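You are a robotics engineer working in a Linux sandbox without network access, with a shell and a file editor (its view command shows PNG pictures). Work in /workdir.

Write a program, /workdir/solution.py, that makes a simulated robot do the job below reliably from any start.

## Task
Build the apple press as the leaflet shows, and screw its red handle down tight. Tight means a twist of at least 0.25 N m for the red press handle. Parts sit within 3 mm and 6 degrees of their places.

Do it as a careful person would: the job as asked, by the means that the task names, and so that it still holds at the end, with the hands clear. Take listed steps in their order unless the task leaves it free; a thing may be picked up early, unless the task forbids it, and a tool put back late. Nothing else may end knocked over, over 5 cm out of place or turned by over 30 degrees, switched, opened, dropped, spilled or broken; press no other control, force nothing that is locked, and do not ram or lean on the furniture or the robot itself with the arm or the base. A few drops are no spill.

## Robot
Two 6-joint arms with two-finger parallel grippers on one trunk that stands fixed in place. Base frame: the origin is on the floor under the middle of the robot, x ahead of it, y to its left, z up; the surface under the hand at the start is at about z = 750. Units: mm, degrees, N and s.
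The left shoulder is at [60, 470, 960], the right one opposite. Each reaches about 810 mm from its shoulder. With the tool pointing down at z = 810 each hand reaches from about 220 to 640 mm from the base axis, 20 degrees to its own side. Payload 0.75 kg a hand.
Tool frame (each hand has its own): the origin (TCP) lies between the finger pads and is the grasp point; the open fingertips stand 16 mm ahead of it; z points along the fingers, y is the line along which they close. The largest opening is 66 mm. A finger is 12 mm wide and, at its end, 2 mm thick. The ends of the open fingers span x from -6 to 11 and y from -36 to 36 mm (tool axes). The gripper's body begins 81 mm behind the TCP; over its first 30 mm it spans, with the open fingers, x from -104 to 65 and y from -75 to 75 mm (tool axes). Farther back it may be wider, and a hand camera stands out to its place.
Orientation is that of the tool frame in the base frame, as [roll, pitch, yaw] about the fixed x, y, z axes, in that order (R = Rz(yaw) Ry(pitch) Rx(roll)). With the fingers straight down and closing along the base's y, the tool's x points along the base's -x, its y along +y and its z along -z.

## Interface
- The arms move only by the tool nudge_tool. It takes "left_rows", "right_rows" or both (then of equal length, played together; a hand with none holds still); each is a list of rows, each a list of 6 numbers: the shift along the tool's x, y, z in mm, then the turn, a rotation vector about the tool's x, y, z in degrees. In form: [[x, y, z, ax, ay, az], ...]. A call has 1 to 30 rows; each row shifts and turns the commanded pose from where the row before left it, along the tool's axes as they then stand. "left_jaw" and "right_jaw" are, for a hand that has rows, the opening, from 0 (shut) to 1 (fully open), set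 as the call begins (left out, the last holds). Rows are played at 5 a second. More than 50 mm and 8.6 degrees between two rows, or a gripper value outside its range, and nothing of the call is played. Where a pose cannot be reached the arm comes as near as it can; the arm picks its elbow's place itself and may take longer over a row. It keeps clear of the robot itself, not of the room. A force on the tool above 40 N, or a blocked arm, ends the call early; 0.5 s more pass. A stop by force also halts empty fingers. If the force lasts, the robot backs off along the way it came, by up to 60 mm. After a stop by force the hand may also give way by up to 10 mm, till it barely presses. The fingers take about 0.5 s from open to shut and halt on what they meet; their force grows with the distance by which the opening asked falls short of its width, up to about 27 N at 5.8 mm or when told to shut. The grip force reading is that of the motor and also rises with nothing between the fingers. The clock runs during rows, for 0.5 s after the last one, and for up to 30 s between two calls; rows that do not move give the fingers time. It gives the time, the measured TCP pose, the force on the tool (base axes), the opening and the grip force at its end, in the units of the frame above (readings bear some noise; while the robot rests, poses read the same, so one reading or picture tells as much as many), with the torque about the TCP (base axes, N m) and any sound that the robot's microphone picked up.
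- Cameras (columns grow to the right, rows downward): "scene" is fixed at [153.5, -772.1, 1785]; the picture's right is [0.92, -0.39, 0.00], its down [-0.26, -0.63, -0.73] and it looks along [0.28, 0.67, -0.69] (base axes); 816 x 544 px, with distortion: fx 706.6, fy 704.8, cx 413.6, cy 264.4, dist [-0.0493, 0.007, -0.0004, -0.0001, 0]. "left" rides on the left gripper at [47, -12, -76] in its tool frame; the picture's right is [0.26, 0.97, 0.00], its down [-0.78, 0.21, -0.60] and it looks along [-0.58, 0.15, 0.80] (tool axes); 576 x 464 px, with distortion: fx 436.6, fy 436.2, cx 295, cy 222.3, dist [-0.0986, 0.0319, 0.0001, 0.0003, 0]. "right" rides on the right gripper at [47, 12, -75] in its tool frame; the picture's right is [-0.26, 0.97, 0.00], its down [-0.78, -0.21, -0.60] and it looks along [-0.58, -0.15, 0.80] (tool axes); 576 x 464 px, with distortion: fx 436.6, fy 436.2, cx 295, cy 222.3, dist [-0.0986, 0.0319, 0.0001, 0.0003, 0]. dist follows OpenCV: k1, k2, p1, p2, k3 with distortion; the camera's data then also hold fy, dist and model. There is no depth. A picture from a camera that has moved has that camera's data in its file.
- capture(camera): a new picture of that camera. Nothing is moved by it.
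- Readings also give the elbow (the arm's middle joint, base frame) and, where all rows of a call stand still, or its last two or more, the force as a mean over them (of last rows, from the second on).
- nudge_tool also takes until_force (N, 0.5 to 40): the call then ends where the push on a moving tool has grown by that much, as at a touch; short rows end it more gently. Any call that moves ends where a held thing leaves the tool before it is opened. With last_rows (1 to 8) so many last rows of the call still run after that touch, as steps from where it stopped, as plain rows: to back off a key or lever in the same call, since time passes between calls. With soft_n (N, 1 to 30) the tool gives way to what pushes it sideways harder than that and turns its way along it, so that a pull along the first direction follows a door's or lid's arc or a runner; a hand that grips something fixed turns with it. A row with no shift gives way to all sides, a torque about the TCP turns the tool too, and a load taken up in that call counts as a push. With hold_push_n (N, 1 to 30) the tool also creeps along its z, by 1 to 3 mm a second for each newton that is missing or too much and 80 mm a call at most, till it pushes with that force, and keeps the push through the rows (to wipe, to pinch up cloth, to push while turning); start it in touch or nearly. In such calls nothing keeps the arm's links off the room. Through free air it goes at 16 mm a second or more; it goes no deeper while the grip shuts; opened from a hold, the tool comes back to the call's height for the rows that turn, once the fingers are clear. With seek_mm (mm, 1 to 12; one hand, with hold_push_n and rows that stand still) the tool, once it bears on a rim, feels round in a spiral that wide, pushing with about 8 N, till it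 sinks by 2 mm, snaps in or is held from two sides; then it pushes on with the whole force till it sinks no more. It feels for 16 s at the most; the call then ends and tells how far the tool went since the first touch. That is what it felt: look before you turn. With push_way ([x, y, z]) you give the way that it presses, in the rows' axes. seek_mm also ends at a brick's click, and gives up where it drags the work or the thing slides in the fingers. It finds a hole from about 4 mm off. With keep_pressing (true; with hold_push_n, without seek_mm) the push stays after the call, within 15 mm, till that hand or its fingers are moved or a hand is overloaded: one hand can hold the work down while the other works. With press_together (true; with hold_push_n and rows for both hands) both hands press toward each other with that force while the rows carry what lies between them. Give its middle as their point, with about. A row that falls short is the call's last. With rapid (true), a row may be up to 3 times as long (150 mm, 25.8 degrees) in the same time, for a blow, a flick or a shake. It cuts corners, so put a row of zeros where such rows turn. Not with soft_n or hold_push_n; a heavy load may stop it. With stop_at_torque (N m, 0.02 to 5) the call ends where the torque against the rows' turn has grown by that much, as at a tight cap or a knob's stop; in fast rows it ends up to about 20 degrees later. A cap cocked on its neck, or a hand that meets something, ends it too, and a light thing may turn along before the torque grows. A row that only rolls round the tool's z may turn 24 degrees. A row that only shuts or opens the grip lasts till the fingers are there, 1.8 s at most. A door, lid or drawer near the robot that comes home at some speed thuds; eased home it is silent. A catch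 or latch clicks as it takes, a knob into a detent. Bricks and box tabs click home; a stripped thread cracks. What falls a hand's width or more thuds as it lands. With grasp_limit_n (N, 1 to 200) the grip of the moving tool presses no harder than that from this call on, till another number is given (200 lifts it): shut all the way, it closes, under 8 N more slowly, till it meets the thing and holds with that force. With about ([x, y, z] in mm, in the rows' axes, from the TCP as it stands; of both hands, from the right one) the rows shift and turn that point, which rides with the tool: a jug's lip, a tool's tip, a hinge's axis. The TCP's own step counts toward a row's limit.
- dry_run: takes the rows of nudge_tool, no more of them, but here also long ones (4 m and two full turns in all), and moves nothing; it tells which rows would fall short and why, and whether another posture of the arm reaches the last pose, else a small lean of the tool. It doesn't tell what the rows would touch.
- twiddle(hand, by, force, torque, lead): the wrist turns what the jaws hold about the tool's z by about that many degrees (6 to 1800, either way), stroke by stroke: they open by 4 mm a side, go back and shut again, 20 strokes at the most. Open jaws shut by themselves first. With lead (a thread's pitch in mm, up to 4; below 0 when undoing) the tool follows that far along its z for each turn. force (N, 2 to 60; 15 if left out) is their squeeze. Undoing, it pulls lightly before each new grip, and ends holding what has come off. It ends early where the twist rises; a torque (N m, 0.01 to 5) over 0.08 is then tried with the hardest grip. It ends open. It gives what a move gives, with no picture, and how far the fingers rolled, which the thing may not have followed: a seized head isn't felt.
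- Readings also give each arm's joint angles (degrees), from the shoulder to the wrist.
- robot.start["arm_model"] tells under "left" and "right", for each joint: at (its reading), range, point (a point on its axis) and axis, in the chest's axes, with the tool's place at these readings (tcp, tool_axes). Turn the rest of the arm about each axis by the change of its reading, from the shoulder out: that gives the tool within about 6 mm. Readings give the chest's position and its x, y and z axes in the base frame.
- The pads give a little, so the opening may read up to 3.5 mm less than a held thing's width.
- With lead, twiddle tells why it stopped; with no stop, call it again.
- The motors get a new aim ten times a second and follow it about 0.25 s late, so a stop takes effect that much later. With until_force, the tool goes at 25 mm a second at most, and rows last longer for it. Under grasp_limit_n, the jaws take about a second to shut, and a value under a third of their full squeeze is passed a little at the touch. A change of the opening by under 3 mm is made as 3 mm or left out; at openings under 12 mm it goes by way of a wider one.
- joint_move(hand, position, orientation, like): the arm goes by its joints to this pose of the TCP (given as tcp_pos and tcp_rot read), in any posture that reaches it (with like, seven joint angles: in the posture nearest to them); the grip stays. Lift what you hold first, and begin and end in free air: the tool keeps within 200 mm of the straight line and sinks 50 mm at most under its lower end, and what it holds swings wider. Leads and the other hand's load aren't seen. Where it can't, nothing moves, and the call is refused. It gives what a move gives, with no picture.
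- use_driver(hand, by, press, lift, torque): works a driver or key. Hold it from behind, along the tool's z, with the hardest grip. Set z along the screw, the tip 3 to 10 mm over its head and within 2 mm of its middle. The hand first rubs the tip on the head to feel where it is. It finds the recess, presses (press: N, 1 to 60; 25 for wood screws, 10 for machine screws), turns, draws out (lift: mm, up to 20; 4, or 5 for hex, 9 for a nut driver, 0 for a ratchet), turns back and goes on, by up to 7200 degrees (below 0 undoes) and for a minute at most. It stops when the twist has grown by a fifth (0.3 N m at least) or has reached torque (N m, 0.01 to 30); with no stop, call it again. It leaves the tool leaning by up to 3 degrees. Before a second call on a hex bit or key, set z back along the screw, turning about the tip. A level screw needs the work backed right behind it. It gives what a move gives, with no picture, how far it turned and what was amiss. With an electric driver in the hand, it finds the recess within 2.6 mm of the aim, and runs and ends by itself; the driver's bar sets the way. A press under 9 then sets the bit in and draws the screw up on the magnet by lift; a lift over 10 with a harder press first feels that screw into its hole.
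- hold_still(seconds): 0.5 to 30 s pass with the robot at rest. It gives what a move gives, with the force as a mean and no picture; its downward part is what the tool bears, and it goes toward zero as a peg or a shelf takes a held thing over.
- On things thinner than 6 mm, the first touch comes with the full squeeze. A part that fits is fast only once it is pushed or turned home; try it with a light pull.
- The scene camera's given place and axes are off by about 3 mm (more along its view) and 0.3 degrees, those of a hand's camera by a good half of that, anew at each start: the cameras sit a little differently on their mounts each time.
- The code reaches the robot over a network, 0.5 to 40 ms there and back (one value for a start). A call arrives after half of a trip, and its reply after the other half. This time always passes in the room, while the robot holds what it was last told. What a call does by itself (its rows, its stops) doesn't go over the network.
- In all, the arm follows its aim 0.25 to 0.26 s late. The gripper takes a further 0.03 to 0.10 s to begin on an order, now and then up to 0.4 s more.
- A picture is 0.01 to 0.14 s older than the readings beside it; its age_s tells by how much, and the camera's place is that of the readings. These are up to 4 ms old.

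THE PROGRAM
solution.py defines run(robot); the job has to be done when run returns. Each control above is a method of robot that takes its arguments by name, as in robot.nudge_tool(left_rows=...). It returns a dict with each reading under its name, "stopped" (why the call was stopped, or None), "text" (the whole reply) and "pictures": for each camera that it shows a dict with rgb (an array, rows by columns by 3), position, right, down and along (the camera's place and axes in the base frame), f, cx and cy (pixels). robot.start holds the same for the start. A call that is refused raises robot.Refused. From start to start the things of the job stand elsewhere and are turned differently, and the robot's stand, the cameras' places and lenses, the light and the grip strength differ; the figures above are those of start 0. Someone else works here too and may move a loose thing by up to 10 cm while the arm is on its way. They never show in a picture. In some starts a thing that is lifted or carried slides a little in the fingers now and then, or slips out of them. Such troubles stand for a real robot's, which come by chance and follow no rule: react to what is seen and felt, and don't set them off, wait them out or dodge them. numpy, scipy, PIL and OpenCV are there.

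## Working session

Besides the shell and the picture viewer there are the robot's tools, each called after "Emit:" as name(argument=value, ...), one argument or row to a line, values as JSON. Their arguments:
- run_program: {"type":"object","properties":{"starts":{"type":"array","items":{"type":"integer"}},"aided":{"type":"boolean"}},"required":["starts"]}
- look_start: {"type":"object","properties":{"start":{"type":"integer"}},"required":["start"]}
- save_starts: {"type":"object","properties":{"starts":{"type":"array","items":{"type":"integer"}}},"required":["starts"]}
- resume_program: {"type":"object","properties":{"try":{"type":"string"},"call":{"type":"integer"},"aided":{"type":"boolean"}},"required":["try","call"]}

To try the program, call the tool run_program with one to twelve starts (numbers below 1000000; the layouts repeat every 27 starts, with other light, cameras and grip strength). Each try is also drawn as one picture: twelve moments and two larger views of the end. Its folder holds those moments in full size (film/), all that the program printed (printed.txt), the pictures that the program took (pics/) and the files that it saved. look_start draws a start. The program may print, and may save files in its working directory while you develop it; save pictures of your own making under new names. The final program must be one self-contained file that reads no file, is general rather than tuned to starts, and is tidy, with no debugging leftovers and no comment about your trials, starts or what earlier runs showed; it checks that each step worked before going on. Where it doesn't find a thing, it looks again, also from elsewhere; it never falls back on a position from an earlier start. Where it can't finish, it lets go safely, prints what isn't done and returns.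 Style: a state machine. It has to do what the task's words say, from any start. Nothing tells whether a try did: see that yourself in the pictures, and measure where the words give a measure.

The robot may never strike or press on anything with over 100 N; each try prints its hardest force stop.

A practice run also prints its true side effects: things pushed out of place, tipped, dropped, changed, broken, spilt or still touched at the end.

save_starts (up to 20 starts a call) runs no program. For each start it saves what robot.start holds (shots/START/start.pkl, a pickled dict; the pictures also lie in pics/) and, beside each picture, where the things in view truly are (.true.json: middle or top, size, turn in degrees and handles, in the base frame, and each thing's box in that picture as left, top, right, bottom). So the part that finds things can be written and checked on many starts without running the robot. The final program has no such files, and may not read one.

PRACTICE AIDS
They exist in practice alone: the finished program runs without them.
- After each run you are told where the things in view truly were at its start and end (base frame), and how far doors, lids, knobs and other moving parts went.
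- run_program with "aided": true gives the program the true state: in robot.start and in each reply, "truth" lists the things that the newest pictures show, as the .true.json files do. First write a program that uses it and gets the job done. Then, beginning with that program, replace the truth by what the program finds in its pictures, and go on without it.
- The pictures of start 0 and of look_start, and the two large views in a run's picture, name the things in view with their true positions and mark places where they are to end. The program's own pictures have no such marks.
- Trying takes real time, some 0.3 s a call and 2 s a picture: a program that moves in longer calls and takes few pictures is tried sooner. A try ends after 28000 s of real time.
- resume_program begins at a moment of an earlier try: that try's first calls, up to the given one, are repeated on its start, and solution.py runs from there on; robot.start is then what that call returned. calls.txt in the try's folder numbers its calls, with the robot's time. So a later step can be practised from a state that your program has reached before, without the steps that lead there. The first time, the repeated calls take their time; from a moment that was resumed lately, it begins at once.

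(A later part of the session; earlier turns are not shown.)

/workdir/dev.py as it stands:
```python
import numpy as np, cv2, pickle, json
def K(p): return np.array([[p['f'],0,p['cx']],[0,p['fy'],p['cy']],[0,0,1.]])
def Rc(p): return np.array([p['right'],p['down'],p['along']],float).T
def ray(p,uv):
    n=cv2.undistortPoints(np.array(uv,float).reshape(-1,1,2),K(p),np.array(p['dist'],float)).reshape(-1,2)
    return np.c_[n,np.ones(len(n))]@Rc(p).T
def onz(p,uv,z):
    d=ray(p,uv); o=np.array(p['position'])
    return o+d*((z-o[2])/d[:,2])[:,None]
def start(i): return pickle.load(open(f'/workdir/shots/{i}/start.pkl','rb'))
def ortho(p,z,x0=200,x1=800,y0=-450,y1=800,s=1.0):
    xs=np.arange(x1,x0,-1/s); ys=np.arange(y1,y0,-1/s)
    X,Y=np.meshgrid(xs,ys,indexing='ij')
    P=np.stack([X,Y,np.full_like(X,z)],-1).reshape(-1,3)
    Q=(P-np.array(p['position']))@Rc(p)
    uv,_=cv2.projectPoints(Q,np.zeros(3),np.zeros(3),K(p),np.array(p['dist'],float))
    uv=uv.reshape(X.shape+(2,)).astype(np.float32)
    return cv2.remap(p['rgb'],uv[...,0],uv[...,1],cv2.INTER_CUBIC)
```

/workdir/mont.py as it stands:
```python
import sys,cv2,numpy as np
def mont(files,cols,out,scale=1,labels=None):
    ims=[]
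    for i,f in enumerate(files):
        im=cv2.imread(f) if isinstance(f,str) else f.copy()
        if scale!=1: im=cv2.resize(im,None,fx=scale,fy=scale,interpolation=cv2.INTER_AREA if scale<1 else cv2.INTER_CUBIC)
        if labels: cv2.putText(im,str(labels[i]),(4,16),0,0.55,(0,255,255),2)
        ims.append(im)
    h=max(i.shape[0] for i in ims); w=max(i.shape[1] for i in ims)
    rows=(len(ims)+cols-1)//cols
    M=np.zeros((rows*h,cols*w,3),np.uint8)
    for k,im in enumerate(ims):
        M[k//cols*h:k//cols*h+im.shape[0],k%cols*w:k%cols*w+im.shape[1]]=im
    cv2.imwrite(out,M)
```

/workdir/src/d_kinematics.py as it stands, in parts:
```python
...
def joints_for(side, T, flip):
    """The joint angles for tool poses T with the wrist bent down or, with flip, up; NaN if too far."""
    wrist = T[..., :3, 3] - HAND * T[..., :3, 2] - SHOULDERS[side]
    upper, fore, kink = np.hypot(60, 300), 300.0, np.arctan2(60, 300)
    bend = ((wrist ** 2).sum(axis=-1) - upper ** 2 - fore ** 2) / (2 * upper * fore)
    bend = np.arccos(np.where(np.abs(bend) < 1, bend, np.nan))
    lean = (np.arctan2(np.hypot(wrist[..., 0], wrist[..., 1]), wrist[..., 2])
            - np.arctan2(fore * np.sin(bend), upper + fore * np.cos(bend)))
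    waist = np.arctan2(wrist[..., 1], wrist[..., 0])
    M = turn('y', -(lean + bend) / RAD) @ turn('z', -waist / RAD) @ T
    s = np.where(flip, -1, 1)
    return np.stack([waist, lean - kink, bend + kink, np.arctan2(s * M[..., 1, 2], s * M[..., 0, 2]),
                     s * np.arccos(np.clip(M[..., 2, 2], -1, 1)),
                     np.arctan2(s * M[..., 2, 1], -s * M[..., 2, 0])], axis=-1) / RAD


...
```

```bash
cd /workdir && cat src/e_belief.py src/f_arm.py src/g_bench.py
```

```text
# ---------------------------------------------------------------- what is known of the world

class Belief:
    """A Kalman filter over the arms' hidden errors and the poses of cameras and things."""

    def __init__(self):
        self.P, self.nodes = np.zeros((0, 0)), []

    def add(self, node, spread):
        n = len(self.P)
        self.P = np.pad(self.P, (0, len(spread)))
        self.P[n:, n:] = np.diag(np.square(spread))
        self.nodes.append(node)
        return np.arange(n, len(self.P))

    def fade(self, rows, keep, spread):
        """Some errors keep a share of their values and take on new ones of this spread."""
        self.P[rows] *= np.reshape(keep, (-1, 1))
        self.P[:, rows] *= keep
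        self.P[rows, rows] += np.square(spread)

    def relative(self, node, to):
        """The pose of node in the frame of another, and how it depends on the errors."""
        T = inv(to.pose()) @ node.pose()
        return T, node.sensitivity() - adjoint(inv(T)) @ to.sensitivity()

    def spread(self, node, to):
        H = self.relative(node, to)[1]
        return H @ self.P @ H.T

    def learn(self, H, prior, fit):
        gain = self.P @ H.T @ inv(prior)
        self.P -= gain @ (prior - inv(inv(prior) + fit.information)) @ gain.T
        self.P = (self.P + self.P.T) / 2
        change = gain @ fit.off
        for node in self.nodes:
            node.correct(change[node.rows])


class Thing:
    """A part or a camera. Its pose T is given in its parent: a thing, an arm or, if None, the room."""

    def __init__(self, belief, name):
        self.belief, self.name, self.kind = belief, name, KINDS.get(name)
        self.parent, self.T, self.seated = None, None, False
        self.rows = belief.add(self, np.zeros(6))

    def put(self, parent, T, spread):
        self.parent, self.T = parent, T
        self.belief.fade(self.rows, 0.0, spread)

    def loosen(self, spread):
        self.belief.fade(self.rows, 1.0, spread)

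    def pose(self):
        return self.T if self.parent is None else self.parent.pose() @ self.T

    def sensitivity(self):
        if self.parent is None:
            H = np.zeros((6, len(self.belief.P)))
        else:
            H = adjoint(inv(self.T)) @ self.parent.sensitivity()
        H[:, self.rows] += np.eye(6)
        return H

    def correct(self, change):
        if self.T is not None:
            self.T = self.T @ small(change)


# ---------------------------------------------------------------- moving an arm

class Trouble(Exception):
    """A step did not work; the text says why."""


class Arm:
    """One arm. The true joint angles are the read ones plus errors that the belief estimates.

    The motors rest short of their aim by sag and friction, so every aim is set off by as much.
    """
    OFFSET, FLEX = (0.7, 0.7, 0.9, 1.3, 1.3, 4.0), (0.01, 0.03, 0.06, 0.3, 0.3, 0.5)
    PLAY, WOBBLE = (0.01, 0.01, 0.01, 0.04, 0.04, 0.12), (0.02, 0.03, 0.025, 0.08, 0.07, 0.08)
    FRICTION = np.array([0.1, 0.65, 0.47, 0.22, 0.22, 0.22])
    SAG = np.array([0, 0.13, 0.1, 0.6, 0.55, 0.6])
    STIFFNESS = np.array([0.75, 4.6, 4.0, 0.18, 0.65, 0.18])
    STILL = np.array([0.03, 0.04, 0.04, 0.1, 0.08, 0.15])

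    def __init__(self, side, robot, belief, on_reply):
        self.side, self.robot, self.belief, self.on_reply = side, robot, belief, on_reply
        self.rows = belief.add(self, np.r_[self.OFFSET, self.FLEX, self.PLAY, self.WOBBLE])
        self.errors = np.zeros((4, 6))
        self.errors[1, 3:], self.errors[2, 5] = (0.25, 0.15, 0.3), 0.1
        self.camera = Thing(belief, side)
        self.camera.put(self, MOUNTS[side], (1.5, 1.2, 1.5, 0.18, 0.18, 0.18))
        self.held = self.read = self.order = None
        self.trim = np.zeros((2, 6))
        self.take(robot.start)

    def take(self, reply):
        """Takes in a reading; the tool's pose sharpens the rounded joint angles."""
        side = self.side
        q = np.delete(reply[side + '_joint angles'], 2) * SIGNS[side]
        tool = pose(reply[side + '_tcp_pos'], Rotation.from_euler('xyz', reply[side + '_tcp_rot'], True).as_matrix())
        links = frames(side, q)
        J, weights = jacobian(links), np.array([100.0] * 3 + [625.0] * 3)
        q = q + np.linalg.solve(J.T * weights @ J + 625 * np.eye(6), J.T * weights @ twist(inv(links[5]) @ tool))
        if self.read is not None:
            keep = np.exp(-np.abs(q - self.read) / 4)
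            self.errors[3] *= keep
            self.belief.fade(self.rows[18:], keep, np.sqrt(1 - keep ** 2) * self.WOBBLE)
        self.read, self.opening = q, reply[side + '_gripper_width']
        self.torque = np.array(reply[side + '_wrist_torque'])
        self.causes = self.causes_at(q)
        self.correct(np.zeros(24))

    def load(self):
        if self.held is None:
            return []
        return [(5, apply(self.held.T, self.held.kind.core.mean(axis=0)), self.held.kind.kg)]

    def causes_at(self, q):
        torques = gravity_torques(frames(self.side, q), self.load())
        return np.array([np.ones(6), torques - [0, 6, 3.3, 0, 0, 0], np.tanh(torques / 0.03), np.ones(6)])

    def correct(self, change):
        self.errors += change.reshape(4, 6)
        self.q = self.read + (self.errors * self.causes).sum(axis=0)
        self.links = frames(self.side, self.q)

    def pose(self):
        return self.links[5]

    def sensitivity(self):
        H = np.zeros((6, len(self.belief.P)))
        H[:, self.rows] = np.tile(jacobian(self.links), 4) * self.causes.ravel()
        return H

    def bodies(self, q=None, opening=None):
        """The arm as (shape, pose) pairs, fingers first."""
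        links = self.links if q is None else frames(self.side, q)
        half = (self.opening if opening is None else opening) / 2
        return ([(shape, links[5] @ shift(y=sign * half)) for sign, shape in FINGERS.items()]
                + [(shape, links[k]) for k, shape in LINK_SHAPES.items()])

    def slack(self, q):
        return slack(q - self.errors[0] * [1, 1, 0, 1, 0, 1])

    def lag(self, q, way):
        """How far the joints come to rest beyond their aim when they move this way."""
        links = frames(self.side, q)
        own = gravity_torques(links)
        return (self.SAG * own + (gravity_torques(links, self.load()) - own) / self.STIFFNESS
                - way * self.FRICTION + np.where(way > 0, *self.trim))

    def orders(self, path):
        """The aims that lead along a path of true joint angles, and each joint's last way."""
        at, order, ways, orders = self.read, self.order, np.zeros(6), []
        for q in path:
            near = np.exp(-np.abs(q - self.q) / 4)
            q = q - (self.errors * self.causes_at(q) * [[1] * 6, [1] * 6, [1] * 6, near]).sum(axis=0)
            moves = (np.abs(q - at) > self.STILL) | (order is None)
            ways = np.where(moves, np.sign(q - at), ways)
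            order = np.where(moves, q - self.lag(q, ways), 0 if order is None else order)
            at = np.where(moves, q, at)
            orders.append(order)
        return orders, ways

    def call(self, control, order, ways=None, **arguments):
        before = self.read
        reply = getattr(self.robot, control)(**arguments)
        self.on_reply(reply)
        self.order = None if reply['stopped'] else order
        if ways is not None and not reply['stopped']:
            missed = np.clip(self.read - order - self.lag(self.read, ways), -0.6, 0.6)
            self.trim += 0.6 * missed * [ways > 0, ways < 0] * (np.abs(self.read - before) > 0.15)
        return reply['stopped']

    def swing(self, q):
        """Goes by the joints to q, through free air."""
        orders, ways = self.orders([q])
        order = np.clip(orders[0], LOWEST - 8 * (LOWEST > 0) + 0.5, HIGHEST - 0.5)
        T = tool_at(self.side, order)
        angles = Rotation.from_matrix(T[:3, :3]).as_euler('xyz', degrees=True)
        return self.call('joint_move', order, ways, hand=self.side, position=T[:3, 3].tolist(),
                         orientation=angles.tolist(), like=np.insert(order * SIGNS[self.side], 2, 0).tolist())

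    def play(self, orders, ways=None, **options):
        """Sends aims as rows, 30 to a call."""
        for first in range(0, len(orders), 30):
            part = orders[first:first + 30]
            tools = tool_at(self.side, np.array([self.order] + part))
            options[self.side + '_rows'] = [twist(inv(A) @ B).tolist() for A, B in zip(tools, tools[1:])]
            stopped = self.call('nudge_tool', part[-1], ways if first + 30 >= len(orders) else None, **options)
            if stopped:
                return stopped
        return None

    def anchor(self):
        """After a stop the motors' aim is unknown; this sets it to where the arm is."""
        if self.order is None:
            self.swing(self.q)
        if self.order is None:
            raise Trouble(f'the {self.side} arm is blocked')

    def glide(self, *targets, step=8.0, push=0.0, free=True):
        """Takes the tool along straight lines, then presses down with push newtons."""
        self.anchor()
        path, start = [self.q], self.pose()
        for target in targets:
            way = twist(inv(start) @ target)
            n = int(max(norm(way[:3]) / step, norm(way[3:]) / min(step, 6.0))) + 1
            for k in range(1, n + 1):
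                path.append(joints_like(self.side, blend(start, target, k / n), path[-1]))
            start = target
        if self.slack(np.array(path[1:])).min() < -4:
            raise Trouble(f'the {self.side} arm cannot follow a straight line here')
        orders, ways = self.orders(path[1:])
        if push:
            links = frames(self.side, path[-1])
            torques = jacobian(links)[:3].T @ -links[5][2, :3] * push / RAD / 1000
            orders += [orders[-1] + share * torques / self.STIFFNESS for share in (0.33, 0.67, 1)]
        return self.play(orders + orders[-1:], ways if free and not push else None)

    def jaws(self, opening):
        self.anchor()
        return self.play([self.order] * 3, **{self.side + '_jaw': min(opening / WIDEST, 1.0)})


# ---------------------------------------------------------------- the bench: looking and keeping clear

PARTS = ['pan', 'floor'] + ['stave'] * 12 + ['hoop', 'piston', 'washer', 'handle']
PARKS = [np.array([waist, -72, 160, 0, 40, 0.0]) for waist in (0, -65, 65)]
PLATFORM = Shape().solid(box(-400, 208, -620, 620, 600, 838))
for x, y, _ in SHOULDERS.values():
    PLATFORM.solid(circle(78, 800, 8) + (x, y, 0), circle(78, 925, 8) + (x, y, 0))
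TABLE_TOP = Shape().solid(box(200, 1100, -900, 900, -200, 0))
LEAFLET = Shape().solid(box(190, 500, -600, 130, -MAT, 0), box(290, 500, -600, 130, 280, 281))
MARGIN = 20.0


class Bench:
    """The arms, cameras and things, as far as they are known."""

    def __init__(self, robot):
        self.robot, self.belief, self.rng = robot, Belief(), np.random.default_rng(0)
        self.arms = [Arm(side, robot, self.belief, self.take) for side in ('left', 'right')]
        self.left, self.right = self.arms
        self.lenses = {name: Picture(data) for name, data in robot.start['pictures'].items()}
        self.scene = Thing(self.belief, 'scene')
        self.scene.put(None, self.lenses['scene'].told, (3, 3, 5, 0.3, 0.3, 0.3))
        self.mat, self.stand, self.rack = (Thing(self.belief, name) for name in ('mat', 'stand', 'rack'))
        self.parts = [Thing(self.belief, name) for name in PARTS]

    def take(self, reply):
        for arm in self.arms:
            arm.take(reply)

    def other(self, arm):
        return self.right if arm is self.left else self.left

    def things(self, but=()):
        return [thing for thing in [self.mat, self.stand, self.rack] + self.parts
                if thing.T is not None and thing not in but]

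    # ------------------------------------------------------------ looking

    def shoot(self, camera):
        return Picture(self.robot.capture(camera=camera.name)['pictures'][camera.name])

    def covers(self, view, but=(), bodies=None):
        """What may hide a thing, in the frame of a camera (view: room to camera)."""
        if bodies is None:
            bodies = self.left.bodies() + self.right.bodies()
        found = [(thing.kind.shape, view @ thing.pose(), 0.6) for thing in self.things(but)]
        for shape, T in bodies:
            if shape.distance(inv(view @ T)[None, :3, 3])[0] > 4:
                found.append((shape, view @ T, 1.2))
        return found

    def prior(self, camera, thing):
        """A thing's pose in a camera, its sensitivity and its spread, with a floor for the shapes' faults."""
        T, H = self.belief.relative(thing, camera)
        at = adjoint(inv(T)) @ adjoint(pose(apply(T, thing.kind.shape.middle)))
        floor = np.square(np.r_[np.array([0.5, 0.5, 2.0]) * norm(T[:3, 3]) / 1000, 0.25, 0.25, 0.1])
        return T, H, H @ self.belief.P @ H.T + at @ np.diag(floor) @ at.T

    def fit(self, picture, camera, thing):
        T, _, prior = self.prior(camera, thing)
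        return search(picture, thing.kind.shape, T, prior, self.covers(inv(camera.pose()), [thing]), self.rng)

    def measure(self, picture, camera, thing, least=0.55):
        """Fits a thing where it is believed to be, and learns from a good fit."""
        fit = self.fit(picture, camera, thing)
        fit.good = fit.count >= 16 and fit.score >= least and fit.surprise < 40
        if fit.good:
            self.belief.learn(*self.prior(camera, thing)[1:], fit)
        return fit

    def look(self, camera):
        """Takes a picture and sets the camera's pose right by the fixed things in it."""
        picture = self.shoot(camera)
        marks = [self.stand, self.rack] + [part for part in self.parts[:2] if part.seated]
        for mark in marks:
            if mark.T is not None and len(self.contour(picture, camera.pose(), mark)) > 70:
                self.measure(picture, camera, mark, 0.65)
        return picture

    def contour(self, lens, eye, thing, W=None, bodies=None):
        view = inv(eye)
        return Contour(lens, thing.kind.shape, view @ (thing.pose() if W is None else W),
                       self.covers(view, [thing], bodies))

    # ------------------------------------------------------------ keeping clear

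    def obstacles(self, but=()):
        found = [(PLATFORM, np.eye(4))] + [(thing.kind.shape, thing.pose()) for thing in self.things(but)]
        if self.mat.T is None:
            return found + [(TABLE_TOP, shift(x=100, z=TABLE + MAT + SPINDLE))]
        return found + [(TABLE_TOP, shift(z=self.mat.pose()[2, 3] - MAT)), (LEAFLET, self.mat.pose())]

    @staticmethod
    def gaps(points, radii, obstacles, most=30.0):
        """For each row of balls, the least distance to the obstacles, up to most."""
        least = np.full(len(points), most)
        lows, highs = points - (radii + most)[:, None], points + (radii + most)[:, None]
        for shape, T in obstacles:
            corners = apply(T, shape.corners)
            low, high = corners.min(axis=0), corners.max(axis=0)
            rows = np.flatnonzero(((highs.max(axis=1) > low) & (lows.min(axis=1) < high)).all(axis=1))
            i, j = np.nonzero(((highs[rows] > low) & (lows[rows] < high)).all(axis=2))
            for first in range(0, len(i), 20000):
                a, b = rows[i[first:first + 20000]], j[first:first + 20000]
                np.minimum.at(least, a, shape.distance(apply(inv(T), points[a, b])) - radii[b])
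        return least

    def clearance(self, arm, q, obstacles, opening=None, held=None, most=30.0):
        """The least distance of the arm, and of what it holds, from the obstacles at each posture."""
        links, half = frames(arm.side, q), (arm.opening if opening is None else opening) / 2
        skin = [points + (0, sign * half, 0) for sign, points in FINGER_SKINS.items()]
        if held is not None:
            points = held.kind.shape.outline(np.array([900.0, 0, 0]))[0]
            skin.append(apply(held.T, points[::1 + len(points) // 120]))
        sets = [(5, np.pad(np.vstack(skin), ((0, 0), (0, 1))))] + [(k, np.array(b, float)) for k, b in BALLS.items()]
        points = np.concatenate([apply(links[:, k], balls[:, :3]) for k, balls in sets], axis=1)
        return self.gaps(points.astype(np.float32), np.concatenate([b[:, 3] for _, b in sets]), obstacles, most)

    def route(self, arm, goal):
        """Postures to go through, straight by the joints from each to the next; None if there are none."""
        obstacles = self.obstacles([arm.held]) + self.other(arm).bodies()

        def room(q):
            return self.clearance(arm, q, obstacles, held=arm.held)

        def passable(a, b):
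            sweep = np.abs(b - a) @ np.array([750, 750, 520, 240, 240, 140]) * RAD
            q = np.linspace(a, b, int(sweep / 24) + 3)
            p, gaps = tool_at(arm.side, q)[:, :3, 3], room(q)
            need = np.minimum(gaps[0] - 2 + 0.2 * norm(p - p[0], axis=1), gaps[-1] - 2 + 0.2 * norm(p - p[-1], axis=1))
            bulge = norm(p - np.linspace(p[0], p[-1], len(p)), axis=1).max()
            return (gaps >= np.minimum(need, MARGIN)).all() and bulge < 170 and p[:, 2].min() > p[[0, -1], 2].min() - 35

        nodes, verdicts = [arm.q, goal], {}
        for attempt in range(8):
            while True:
                steps = np.array(nodes)[:, None] - np.array(nodes)
                cost = norm(steps * [1.5, 1.5, 1.2, 0.4, 0.5, 0.25], axis=2) + 15
                for (a, b), verdict in verdicts.items():
                    cost[a, b] = cost[b, a] = cost[a, b] * (0.8 if verdict else 0)
                before, chain = dijkstra(cost, indices=0, return_predecessors=True)[1], [1]
                if before[1] < 0 or len(verdicts) > 40 * (attempt + 1):
                    break
                while chain[0] != 0:
                    chain.insert(0, before[chain[0]])
                for edge in (tuple(sorted(pair)) for pair in zip(chain, chain[1:])):
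                    if edge not in verdicts:
                        verdicts[edge] = passable(nodes[edge[0]], nodes[edge[1]])
                    if not verdicts[edge]:
                        break
                else:
                    return [nodes[k] for k in chain[1:]]
            nodes += [q for q in self.detours(arm, goal, attempt) if arm.slack(q) > 0 and room(q[None])[0] > MARGIN]
        return None

    def detours(self, arm, goal, attempt):
        """Postures that a route may go by: above and behind its ends, and drawn back between them."""
        for end in (arm.q, goal):
            T = tool_at(arm.side, end)
            if attempt == 0:
                ways = [shift(z=70) @ T, shift(z=150) @ T @ shift(z=-30), T @ shift(z=-70)]
            else:
                ways = [pose(self.rng.normal(0, 50, 3) + 80 * UP) @ T @ shift(z=-40) for _ in range(3)]
            yield from (joints_like(arm.side, way, end) for way in ways)
        for share in (0, 0.5, 1):
            q = arm.q + share * (goal - arm.q) + self.rng.normal(0, 8, 6) * min(attempt, 3)
            yield q + np.r_[0, (np.array([-30, 105]) - q[1:3]) * self.rng.uniform(0.4, 1), 0, 0, 0]

    def travel(self, arm, goal, ahead=()):
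        """Takes an arm through free air to a posture; the other arm makes way, also for the postures ahead."""
        other = self.other(arm)
        if self.clearance(arm, np.array([goal, *ahead]), other.bodies(), WIDEST, arm.held).min() < MARGIN + 5:
            self.park(other)
        if np.abs(goal - arm.q).max() < 0.5:
            return
        route = self.route(arm, goal)
        if route is None and not self.parked(other):
            self.park(other)
            route = self.route(arm, goal)
        if route is None:
            raise Trouble(f'no free way for the {arm.side} arm')
        for q in route:
            stopped = arm.swing(q)
            if stopped:
                raise Trouble(f'the {arm.side} arm was stopped: {stopped}')

    def parked(self, arm):
        return arm.q[1] < PARKS[0][1] + 25

    def park(self, arm, hide=False):
        """Folds an arm up; with hide, the way that leaves the scene camera the best view of the table."""
        def hidden(q):
            spots = np.stack(np.meshgrid(np.arange(260, 720, 30), np.arange(-380, 720, 30), [TABLE]), -1).reshape(-1, 3)
            eye = self.scene.T[:3, 3]
            return np.any([shape.hides(apply(inv(T), eye), apply(inv(T), spots), 5) for shape, T in arm.bodies(q)], 0).sum()

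        if hide:
            self.travel(arm, min(PARKS, key=hidden))
        elif not self.parked(arm):
            goal = np.r_[np.clip(arm.q[0], -30, 30), -55, 145, arm.q[3:]]
            if self.clearance(arm, goal[None], self.obstacles([arm.held]), held=arm.held)[0] < 28 or abs(goal[4]) > 70:
                goal = PARKS[0]
            self.travel(arm, goal)

    # ------------------------------------------------------------ where to look from

    def viewpoint(self, arm, cases, distances, avoid=(), unlike=()):
        """The posture from which a hand's camera tells most.

        cases are (thing, its pose, the other arm's bodies then); avoid are more bodies to keep
        clear of; unlike are earlier postures to differ from.
        """
        middle = np.mean([apply(W, thing.kind.shape.middle) for thing, W, _ in cases], axis=0)
        around, down, roll = (a.ravel() + self.rng.uniform(-4, 4) for a in np.meshgrid(
            np.arange(0, 360, 15.0), (22, 36, 50, 64, 78), np.arange(0, 360, 30.0)))
        aims = pose(middle) @ turn('z', around) @ turn('y', 90 + down) @ turn('z', roll)
        tools = np.concatenate([aims @ shift(z=-d) @ turn('x', 2.0) @ inv(arm.camera.T) for d in distances])
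        q = np.concatenate([joints_for(arm.side, tools, flip) for flip in (False, True)])
        q = q[(arm.slack(q) > 4) & (np.abs(q[:, 3]) < 120)]
        q = np.vstack([arm.q, self.rng.permutation(q)[:260]])
        obstacles = self.obstacles() + list(avoid) + [body for _, _, bodies in cases for body in bodies]
        q = q[self.clearance(arm, q, obstacles, WIDEST) > MARGIN + 6]
        if not len(q):
            return None
        costs = norm((q - arm.q) * [1, 1, 1, 0.5, 0.5, 0.3], axis=1) ** 0.5 / 40
        for earlier in unlike:
            costs += 2.5 * np.exp(-(norm(q[:, 3:] - earlier[3:], axis=1) / 90) ** 2)
            costs += 1.5 * np.exp(-(norm(tool_at(arm.side, q)[:, :3, 3] - tool_at(arm.side, earlier)[:3, 3], axis=1) / 110) ** 2)
        order = np.argsort(costs + 0.4 * self.rng.random(len(q)) * (costs > 0))[:45]
        for k in order:
            eye, fingers = tool_at(arm.side, q[k]) @ arm.camera.T, arm.bodies(q[k], WIDEST)[:2]
            for thing, W, bodies in cases:
                across = self.contour(self.lenses[arm.side], eye, thing, W, fingers + bodies).across
                information = across.T @ across / Fit.NOISE ** 2 / max(1.0, len(across) / 60)
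                spread = np.diag(inv(information * (len(across) > 20) + np.eye(6) / 4))
                costs[k] += np.log(spread @ [1, 1, 0.5, 0.4, 0.4, 0.4 * (thing.kind.period != ROUND)] + 0.15) / len(cases)
                costs[k] -= 0.4 * np.log(len(across) + 10) / len(cases)
        return q[order[costs[order].argmin()]]

    def view(self, arm, thing, distances, unlike=()):
        """Takes a hand's camera to a good view of a thing; False if it has none."""
        q = self.viewpoint(arm, [(thing, thing.pose(), [])], distances, unlike=unlike)
        if q is not None:
            self.visit(arm, q)
        return q is not None

    def visit(self, arm, q):
        self.travel(arm, q)
        if arm.opening < WIDEST - 3:
            arm.jaws(WIDEST)
```

```bash
cd /workdir && cat src/h_plan.py t16.py devv.py t14.py; cat solution.py
```

```text
# ---------------------------------------------------------------- choosing grasps

BACK_OFF, LIFT, HOVER = 45.0, 36.0, 18.0
ANGLES = np.arange(0, 360, 15.0)


class Place:
    """Where a part is to go: a pose in a parent, with the heights above it at which it must be in line."""

    def __init__(self, parent, T, gates, rise=None, final=False):
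        self.parent, self.T, self.gates, self.final = parent, T, gates, final
        self.rise = gates[0] + HOVER if rise is None else rise

    def pose(self):
        return self.parent.pose() @ self.T

    def spun(self, degrees):
        return Place(self.parent, self.T @ turn('z', degrees), self.gates, self.rise, self.final)


class Move:
    """One part taken by one arm to one place."""

    def __init__(self, arm, part, grasp, width, opening, postures, place, merit):
        self.arm, self.part, self.grasp, self.width, self.opening = arm, part, grasp, width, opening
        self.pick_posture, self.place_posture = postures
        self.place, self.merit = place, merit


def approach_opening(width, tight):
    return width + 9 if tight else min(WIDEST, max(width + 20, 40))


def release_opening(width):
    return max(width + 5, 13.0)


class Planner:
    """Rates each way to hold a part, where it lies and where it goes, by reach and clearance."""

    def __init__(self, bench):
        self.bench = bench

    def rate(self, arm, part, W, rise, angles, opening, obstacles):
        """Merits [angle, hold] of holding the part at the pose W, and the postures to do so."""
        holds = part.kind.holds
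        tools = (W @ turn('z', ANGLES)[:, None] @ np.array([T for T, _, _ in holds]))[:, :, None]
        q = joints_for(arm.side, np.broadcast_to(tools, tools.shape[:2] + (2, 4, 4)), np.array([False, True]))
        ways = [tools @ shift(z=-s * BACK_OFF) for s in (0.2, 0.55, 1)] + [shift(z=s * rise) @ tools for s in (0.3, 0.65, 1)]
        path = np.stack([q] + [joints_like(arm.side, way, q) for way in ways], axis=3)
        room = arm.slack(path).min(axis=3)
        steady = np.abs(np.nan_to_num(path - q[..., None, :])).max(axis=(3, 4)) < 50
        merits = np.where((room > 2) & steady & angles[:, None, None], np.minimum(room, 16) / 4, -np.inf)
        merits -= np.nan_to_num(np.abs(q[..., 3])) / 90
        best = merits.argmax(axis=2)[..., None]
        merits = np.take_along_axis(merits, best, 2)[..., 0]
        path = np.take_along_axis(path, best[..., None, None], 2)[:, :, 0]
        widths = np.array([width for _, width, _ in holds])
        for width in set(widths):
            able = np.isfinite(merits) & (widths == width)
            if able.any():
                itself = self.bench.clearance(arm, path[able][:, :4].reshape(-1, 6), [(part.kind.shape, W)], opening(width), most=4)
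                gaps = self.bench.clearance(arm, path[able].reshape(-1, 6), obstacles, opening(width), most=6)
                gaps = gaps.reshape(-1, 7).min(axis=1)
                fits = (gaps > 0.8) & (itself.reshape(-1, 4).min(axis=1) > 0.8)
                merits[able] += np.where(fits, 4 * np.log(np.maximum(gaps, 0.1) / 6) / 2, -np.inf)
        return merits, path[:, :, 0]

    def picks(self, arm, part, W, tight=False):
        return self.rate(arm, part, W, LIFT, ANGLES % part.kind.sides == 0,
                         lambda width: approach_opening(width, tight), self.bench.obstacles([part])) + (tight,)

    def spins(self, part, place):
        """The turns about the place's axis that are all the same."""
        free = part.kind.period == ROUND or part.name == 'handle' or place.parent is self.bench.mat
        return ANGLES[ANGLES % (15 if free else part.kind.period) == 0]

    def drops(self, arm, part, place):
        angles = np.isin(ANGLES, (self.spins(part, place)[:, None] + ANGLES[ANGLES % part.kind.sides == 0]) % 360)
        return self.rate(arm, part, place.pose(), place.rise, angles, release_opening, self.bench.obstacles([part]))

    def pair(self, arm, part, place, picks, drops):
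        """The best move from ratings at both ends; None if no hold does for both."""
        spins = self.spins(part, place)
        merits = np.array([picks[0] + np.roll(drops[0], -round(spin / 15), axis=0) for spin in spins])
        merits += [merit for _, _, merit in part.kind.holds] + 0.3 * self.bench.rng.random(merits.shape)
        s, a, k = np.unravel_index(merits.argmax(), merits.shape)
        if not np.isfinite(merits[s, a, k]):
            return None
        T, width, _ = part.kind.holds[k]
        postures = picks[1][a, k], drops[1][(a + round(spins[s] / 15)) % len(ANGLES), k]
        return Move(arm, part, turn('z', ANGLES[a]) @ T, width, approach_opening(width, picks[2]), postures,
                    place.spun(spins[s]), merits[s, a, k])

    def stages(self, part):
        """Places where a part can be put down for the other hand, the handiest first."""
        bench = self.bench
        if part.name == 'stave':
            staves = [stave.pose()[:3, 3] for stave in bench.parts if stave.name == 'stave' and stave.T is not None]
            places = [Place(bench.rack, T, [RACK + 4]) for T in HOLES]
            places = [place for place in places if norm(staves - place.pose()[:3, 3], axis=1).min() > 20]
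        else:
            reach = np.hypot(*part.kind.shape.corners[:, :2].T).max()
            spots = [shift(x, y) for x in np.arange(-160 + reach, 161 - reach, 15) for y in np.arange(-410 + reach, 411 - reach, 15)]
            disc = np.vstack([circle(r, z) for r in (reach / 2, reach) for z in (3, 15)])
            others = [(thing.kind.shape, thing.pose()) for thing in bench.things([part, bench.mat])]
            gaps = bench.gaps(apply(bench.mat.pose() @ np.array(spots), disc), np.zeros(len(disc)), others)
            places = [Place(bench.mat, T, [5.0]) for T, gap in zip(spots, gaps) if gap > 14]
        places.sort(key=lambda place: max(norm(place.pose()[:3, 3] - at) for at in SHOULDERS.values()))
        apart = []
        for place in places:
            if all(norm(place.T[:3, 3] - kept.T[:3, 3]) > 40 for kept in apart):
                apart.append(place)
        return apart[:6]

    def plan(self, parts, seat):
        """The next move towards getting one of these like parts to its seat."""
        bench, fitter = self.bench, self.bench.left
        parts = sorted(parts, key=lambda part: norm(part.pose()[:3, 3] - SHOULDERS['left']))
        drops = self.drops(fitter, parts[0], seat)
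        moves = []
        for tight in (False, True):
            moves += [self.pair(fitter, part, seat, self.picks(fitter, part, part.pose(), tight), drops) for part in parts[:3]]
            moves = [move for move in moves if move]
            if any(move.merit > 2.5 for move in moves):
                return max(moves, key=lambda move: move.merit)
        part = parts[-1]
        for arm, tight in itertools.product((bench.right, bench.left), (False, True)):
            picks = self.picks(arm, part, part.pose(), tight)
            for stage in self.stages(part) if np.isfinite(picks[0]).any() else ():
                first = self.pair(arm, part, stage, picks, self.drops(arm, part, stage))
                then = first and self.pair(fitter, part, seat, self.picks(fitter, part, first.place.pose()), drops)
                if then:
                    first.merit = min(first.merit, then.merit) - 2.5
                    moves.append(first)
            if any(move.merit > 0 for move in moves):
                break
        if not moves:
            raise Trouble(f'no way to take the {part.name} to its place')
        return max(moves, key=lambda move: move.merit)
# offline planner check on true layouts
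from devv import *
from dev import start
import time
def setup(i):
    s=start(i); tr=json.load(open(f'shots/{i}/pics/000_scene.true.json'))['things']
    class R: start=s
    b=Bench(R); st=np.array([t['centre'] for t in tr if t['name']=='beech stave']); x,y=st[:,0].min()+170,st[:,1].max()+153
    z=np.zeros(6)
    b.stand.put(None,shift(x,y,762),z); b.mat.put(None,shift(x-48,y-5,762),z); b.rack.put(None,shift(x-170+27.5,y-153-112.5,762),z)
    for p,T in zip([p for p in b.parts if p.name=='stave'],HOLES): p.put(b.rack,T,z)
    for t in tr:
        for p in b.parts:
            if p.name!='stave' and p.name in t['name']:
                W=shift(*t['centre'][:2],762)@turn('z',t['yaw']-90*(p.name=='pan'))@shift(-14*(p.name=='pan')); p.put(None,W,z)
    b.parts[-2].put(None,shift(x-170,y+10,762),z); b.parts[-1].put(None,shift(x-180,y+110,762)@turn('z',i*40),z)
    return b
def seat(b,name,slot=None):
    if name=='stave': return Place(b.stand,shift(z=SEATS['stave'])@SLOTS[slot],[18],100,True)
    return Place(b.stand,shift(z=SEATS[name])@turn('z',180),[SPINDLE+3-SEATS[name]],None,True)
if __name__=='__main__':
  for i in map(int,sys.argv[1:]):
    b=setup(i); pl=Planner(b); t=time.time(); out=[]
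    order=sorted(range(12),key=lambda k:-norm((b.stand.T@SLOTS[k])[:2,3]-SHOULDERS['left'][:2]))
    for name in PARTS:
        s=seat(b,name,order.pop(0) if name=='stave' else None)
        for k in range(3):
            try: m=pl.plan([p for p in b.parts if p.name==name and not p.seated],s)
            except Trouble as e: out.append(f'!!{name}'); p=[p for p in b.parts if p.name==name and not p.seated][0]; p.put(s.parent,s.T,np.zeros(6)); p.seated=True; break
            m.part.put(m.place.parent,m.place.T,np.zeros(6))
            out.append(f"{'' if m.place.final else m.arm.side[0].upper()+'>'}{name[:2]}{'e' if m.width==20 else ''}{180-tilt_of(m.grasp):.0f}:{m.merit:.1f}")
            if m.place.final: m.part.seated=True; break
    print(i,b.stand.T[:2,3],' '.join(out),round(time.time()-t),flush=True)
import pickle,json,sys
from mont import mont
for f in ('a_geom','b_parts','c_vision','d_kinematics','e_belief','f_arm','g_bench','h_plan'): exec(open(f'/workdir/src/{f}.py').read())
np.set_printoptions(suppress=True,precision=2,linewidth=160)
def draw(pic,contours,scale=2,crop=None,gain=1.0):
    im=cv2.resize(np.clip(pic.rgb[...,::-1]*gain,0,255).astype(np.uint8),None,fx=scale,fy=scale,interpolation=cv2.INTER_CUBIC)
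    for c in contours:
        if not len(c): continue
        w=c.offsets(1.0)[1]
        for p,ww in zip(c.pixels,w):
            cv2.circle(im,tuple(np.round(((p+0.5)*scale-0.5)*8).astype(int)),9,(0,255,255) if ww>0.4 else (255,0,255),-1,cv2.LINE_AA,3)
    if crop:
        P=np.vstack([c.pixels for c in contours if len(c)] or [np.array([[200,200]])]); m=((P.min(0)+P.max(0))/2*scale).astype(int)
        x=int(np.clip(m[0]-crop//2,0,im.shape[1]-crop)); y=int(np.clip(m[1]-crop//2,0,im.shape[0]-crop))
        im=im[y:y+crop,x:x+crop]
    return im
def camprior(T,smm,sdeg,omm=1,odeg=0.1):
    A=adjoint(inv(T))
    return A@np.diag([smm**2]*3+[sdeg**2]*3)@A.T+np.diag([omm**2]*3+[odeg**2]*3)
def fitdims(make,d0,views,free,iters=8,prior_px=0.02):
    """views: list of [picture,T,others]; joint fit of dims and poses"""
    d=dict(d0)
    for it in range(iters):
        sh=make(d); H=np.eye(len(free))*prior_px; g=np.zeros(len(free)); back=[]
        pert=[make({**d,k:d[k]+0.01}) for k in free]
        sc=[]
        for v in views:
            pic,T,oth=v[:3]
            c=Contour(pic,sh,T,oth)
            if len(c)<10: back.append(None); continue
            off,w=c.offsets(max(1.0,3.0*0.7**it)); sc.append(c.offsets(1.0)[1].mean())
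            eye=inv(T)[:3,3]; P0=sh.outline(eye)[0]
            from scipy.spatial import cKDTree
            Jd=np.zeros((len(c),len(free)))
            for k,s2 in enumerate(pert):
                P1=s2.outline(eye)[0]; dd,ii=cKDTree(P1).query(c.points)
                Jd[:,k]=((pic.project(apply(T,P1[ii]))-c.pixels)*c.normals).sum(1)/0.01*(dd<0.05)
            A=c.across; Hp=(A.T*w)@A+(v[3] if len(v)>3 else np.eye(6)*0.05); Hi=np.linalg.inv(Hp); B=(A.T*w)@Jd; gp=(A.T*w)@off
            H+=(Jd.T*w)@Jd-B.T@Hi@B; g+=(Jd.T*w)@off-B.T@Hi@gp; back.append((Hi,B,gp))
        s=np.linalg.solve(H,g)
        for k,x in zip(free,s): d[k]+=x
        for v,b in zip(views,back):
            if b: v[1]=v[1]@small(b[0]@(b[2]-b[1]@s))
    print({k:round(float(d[k]),2) for k in free},'score',np.mean(sc).round(3),'sd',np.sqrt(np.diag(np.linalg.inv(H))))
    return d
from devv import *
from dev import start
import time
rng=np.random.default_rng(0); ims=[]
for i in map(int,sys.argv[1:]):
    s=start(i); pic=Picture(s['pictures']['scene']); view=inv(pic.told); tr=json.load(open(f'shots/{i}/pics/000_scene.true.json'))['things']
    class R: start=s
    b=Belief(); arms=[Arm(k,R,b,None) for k in ('left','right')]
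    others=[(sh,view@T,3) for a in arms for sh,T in a.bodies()]; cs=[]; t=time.time(); line=''
    for n in ('stand','full rack','mat','pan','floor','hoop','piston','washer','handle'):
        k=KINDS[n]; yaws={'stand':range(0,90,10),'full rack':range(0,180,6),'mat':[0],'floor':[0,10,20],'handle':range(0,180,15)}.get(n,[0])
        f=scan(pic,view,k,[shift(z=762)@turn('z',y) for y in yaws],(220,820,-480,800),others,rng)
        if not f: line+=f' {n}:-'; continue
        W=f[0][1]; cs.append(Contour(pic,k.shape,view@W,others)); 
        e=[norm(np.array(x['centre'][:2])-W[:2,3]) for x in tr if n in x['name']]
        far=[m for m,V in f if norm(V[:3,3]-W[:3,3])>30]
        line+=f" {n}:{f[0][0]:.2f}/{far[0] if far else 0:.2f}"+(f'({e[0]:.0f})' if e else '')
        if f[0][0]>.8: others.append((k.shape,view@W,0.5))
    print(i,line,round(time.time()-t,1))
    ims.append(draw(pic,cs,1))
mont(ims,3,'v/a.png',0.8)
import numpy as np, cv2, pickle
from scipy.spatial.transform import Rotation as Rot
def rpy(a): return Rot.from_euler('xyz',a,degrees=True).as_matrix()
DOWN=np.diag([-1.,1,-1])
def Rz(a): return Rot.from_euler('z',a,degrees=True).as_matrix()
def Ry(a): return Rot.from_euler('y',a,degrees=True).as_matrix()
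def Rx(a): return Rot.from_euler('x',a,degrees=True).as_matrix()
SH={'left':np.array([60,470,960.]),'right':np.array([60,-470,960.])}
SG={'left':-1,'right':1}
def fk(side,q):
    # q: 6 joints
    s=SG[side]
    R=Rz(s*q[0])@Ry(q[1]); p=SH[side]+R@[60,0,300]
    R=R@Ry(q[2]); p=p+R@[0,0,300]
    R=R@Rz(s*q[3])@Ry(q[4])@Rz(s*q[5])
    return p+R@[0,0,200],R
def ik(side,p,R,flip=False):
    s=SG[side]
    w=np.array(p)-200*R[:,2]-SH[side]
    q0=np.degrees(np.arctan2(w[1],w[0])); r=np.hypot(w[0],w[1]); d=np.linalg.norm(w)
    L1=np.hypot(60,300);L2=300
    c=(d*d-L1*L1-L2*L2)/(2*L1*L2)
    if c>1: return None
    b=np.arccos(c); a=np.arctan2(r,w[2])-np.arctan2(L2*np.sin(b),L1+L2*c)
    off=np.degrees(np.arctan2(60,300))
    q1=np.degrees(a)-off; q2=np.degrees(b)+off
    M=(Rz(q0)@Ry(q1+q2)).T@R
    q4=np.degrees(np.arccos(np.clip(M[2,2],-1,1))); q3=np.degrees(np.arctan2(M[1,2],M[0,2])); q5=np.degrees(np.arctan2(M[2,1],-M[2,0]))
    if flip: q4=-q4; q3=(q3+360)%360-180; q5=(q5+360)%360-180
    return np.array([s*q0,q1,q2,s*q3,q4,s*q5])
def aim(side,p,tilt,roll=0,az=None):
    if az is None:
        d=np.array(p)-SH[side]; az=np.degrees(np.arctan2(d[1],d[0]))
    return Rz(az)@Ry(-tilt)@DOWN@Rz(roll)
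CAM={'left':(np.array([47,-12,-76.]),np.array([-0.58,0.15,0.80])),'right':(np.array([47,12,-75.]),np.array([-0.58,-0.15,0.80]))}
def eul(R): return [float(a) for a in Rot.from_matrix(R).as_euler('xyz',degrees=True)]
def view(side,target,dist,tilt,roll,az=None):
    R=aim(side,target,tilt,roll,az)
    c,d=CAM[side]
    return np.array(target)-R@(c+d*dist),R
LOG=[]
def jm(robot,side,p,R,cams=None):
    p=np.array(p,float)
    q=ik(side,p,R)
    if q is None: print('no ik',p); return
    try:
        r=robot.joint_move(hand=side,position=[float(a) for a in p],orientation=eul(R),like=[float(a) for a in np.insert(q,2,0)])
    except robot.Refused as e:
        print('refused',q.round(),e); return
    for cam in ([side] if cams is None else cams):
        c=robot.capture(camera=cam)
        LOG.append(dict(side=side,cam=cam,p=p,R=R,r=r,pic=c['pictures'][cam],truth=c.get('truth')))
    return r
def tour(robot,side,name,tg,n,rng,dist,zmin):
    az0=np.degrees(np.arctan2(*(np.array(tg)-SH[side])[1::-1]))
    for roll0,m in ((0,n//2),(160,n)):
        k=0
        for tries in range(3000):
            tilt=rng.uniform(15,75) if roll0 else rng.uniform(-20,25)
            p,R=view(side,np.array(tg)+rng.uniform(-8,8,3),rng.uniform(*dist),tilt,roll0+rng.uniform(-15,15),az0+rng.uniform(-70,70))
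            q=ik(side,p,R)
            if q is None or p[2]<zmin or abs(q[5])>172 or abs(q[3])>100 or q[4]<12 or q[1]>65 or q[2]<20 or q[2]>160 or q[5]*roll0*SG[side]<0 or p[0]<260: continue
            if np.hypot(p[0]-533,p[1]-180)<170 and p[2]<1000: continue
            if k==0: jm(robot,side,p*[1,1,0]+[0,0,1030],R,cams=[])
            if jm(robot,side,p,R): LOG[-1]['name']=name
            k+=1; last=p,R
            if k>=m: break
        jm(robot,side,last[0]*[1,1,0]+[0,0,1030],last[1],cams=[])
def run(robot):
    rng=np.random.default_rng(1)
    jm(robot,'right',[300,-350,1000.],DOWN,cams=[])
    jm(robot,'left',*view('left',[440,520,762],300,20,160,30),cams=[])
    for j in (1,0.75,0.5,0.3,0.15,0):
        r=robot.nudge_tool(left_rows=[[0]*6]*3,left_jaw=j)
        LOG.append(dict(name='jaw',side='left',r=r,pic=robot.capture(camera='left')['pictures']['left']))
    robot.nudge_tool(left_rows=[[0]*6]*3,left_jaw=1)
    tour(robot,'left','pan',[610,395,770],6,rng,(210,270),880)
    tour(robot,'left','floor',[392,437,775],6,rng,(180,230),870)
    tour(robot,'left','handle',[350,285,775],4,rng,(180,220),870)
    tour(robot,'left','washer',[340,185,765],4,rng,(190,230),880)
    jm(robot,'left',[350,450,1050.],DOWN,cams=[])
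    tour(robot,'right','piston',[613,-158,800],4,rng,(210,260),905)
    tour(robot,'right','hoop',[568,0,770],4,rng,(230,290),905)
    tour(robot,'right','rack',[390,-150,810],6,rng,(200,250),915)
    pickle.dump(LOG,open('log.pkl','wb'))
```

View /workdir/start0/pics/000_scene.png

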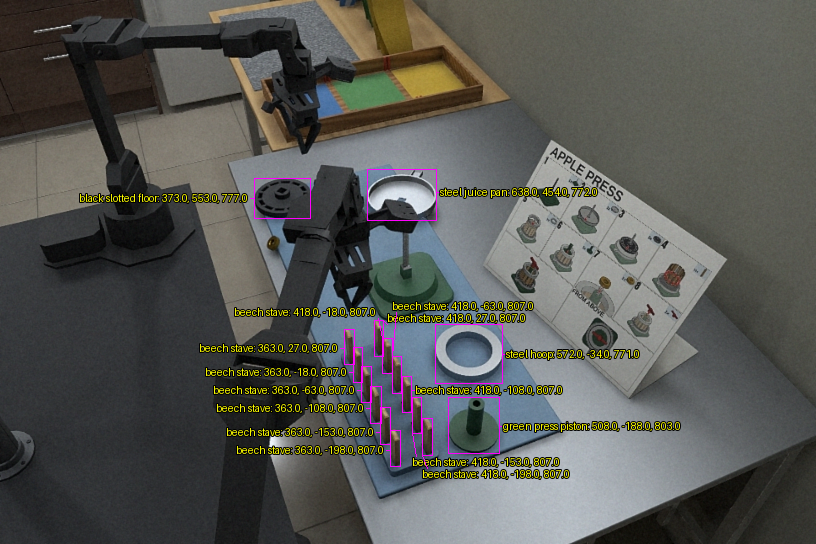

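```bash
cd /workdir && python3 - <<'E'
import re
s=open('src/d_kinematics.py').read()
s=s.replace("""    return np.stack([waist, lean - kink, bend + kink, np.arctan2(s * M[..., 1, 2], s * M[..., 0, 2]),
                     s * np.arccos(np.clip(M[..., 2, 2], -1, 1)),
                     np.arctan2(s * M[..., 2, 1], -s * M[..., 2, 0])], axis=-1) / RAD""","""    angles = (waist, lean - kink, bend + kink, np.arctan2(s * M[..., 1, 2], s * M[..., 0, 2]),
              s * np.arccos(np.clip(M[..., 2, 2], -1, 1)), np.arctan2(s * M[..., 2, 1], -s * M[..., 2, 0]))
    return np.stack(np.broadcast_arrays(*angles), axis=-1) / RAD""")
open('src/d_kinematics.py','w').write(s)
E
time python3 t16.py 0 1 2; ls v runs/*/ | head -80
```

```text
0 [533. 180.] L>pa0:2.8 pa52:5.3 fl46:5.9 ste32:4.6 st42:3.7 st32:4.4 st12:6.7 st12:6.9 st22:5.1 st32:4.7 st42:3.5 st42:3.2 R>st0:5.7 st0:8.2 R>st0:5.4 st0:7.7 R>st22:4.4 st0:6.8 R>ho22:-1.3 ho22:2.2 R>pi22:4.6 pi12:7.5 wa0:4.0 ha12:7.5 47
1 [483. 231.] pa52:5.3 fl46:6.0 st0:8.3 st0:8.3 st0:8.3 st0:7.9 st0:8.3 st0:8.2 st12:7.0 st12:6.8 st22:5.9 st22:4.9 st32:4.4 R>st0:4.4 st0:6.8 ho12:5.6 R>pi22:5.0 pi12:7.5 wa0:4.7 ha0:8.3 31
2 [533. 181.] pa52:5.1 fl46:6.1 ste32:4.6 st42:3.8 st32:4.4 st12:6.8 st12:6.8 st22:5.3 st32:4.8 st42:3.5 st42:3.4 R>st0:5.8 st0:8.2 R>st0:5.3 st0:7.9 R>st22:4.4 st0:6.9 ho22:2.9 R>pi32:4.6 pi12:7.5 wa0:4.1 ha12:7.3 27
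runs/002_start1/:
pics

runs/004_start0/:
calls.txt
film
film.png
pics
printed.txt
solution.py

runs/005_start0/:
calls.txt
film
film.png
log.pkl
pics
printed.txt
solution.py

runs/006_start0/:
calls.txt
film
film.png
log.pkl
pics
printed.txt
solution.py

runs/006_start2/:
calls.txt
film
film.png
log.pkl
pics
printed.txt
solution.py

runs/007_start5/:
calls.txt
film
film.png
log.pkl
pics
printed.txt
solution.py

v:
a.png
b.png
sc0.png
sc1.png
sc2.png
real	1m46.810s
user	2m20.122s
sys	0m1.305s
```

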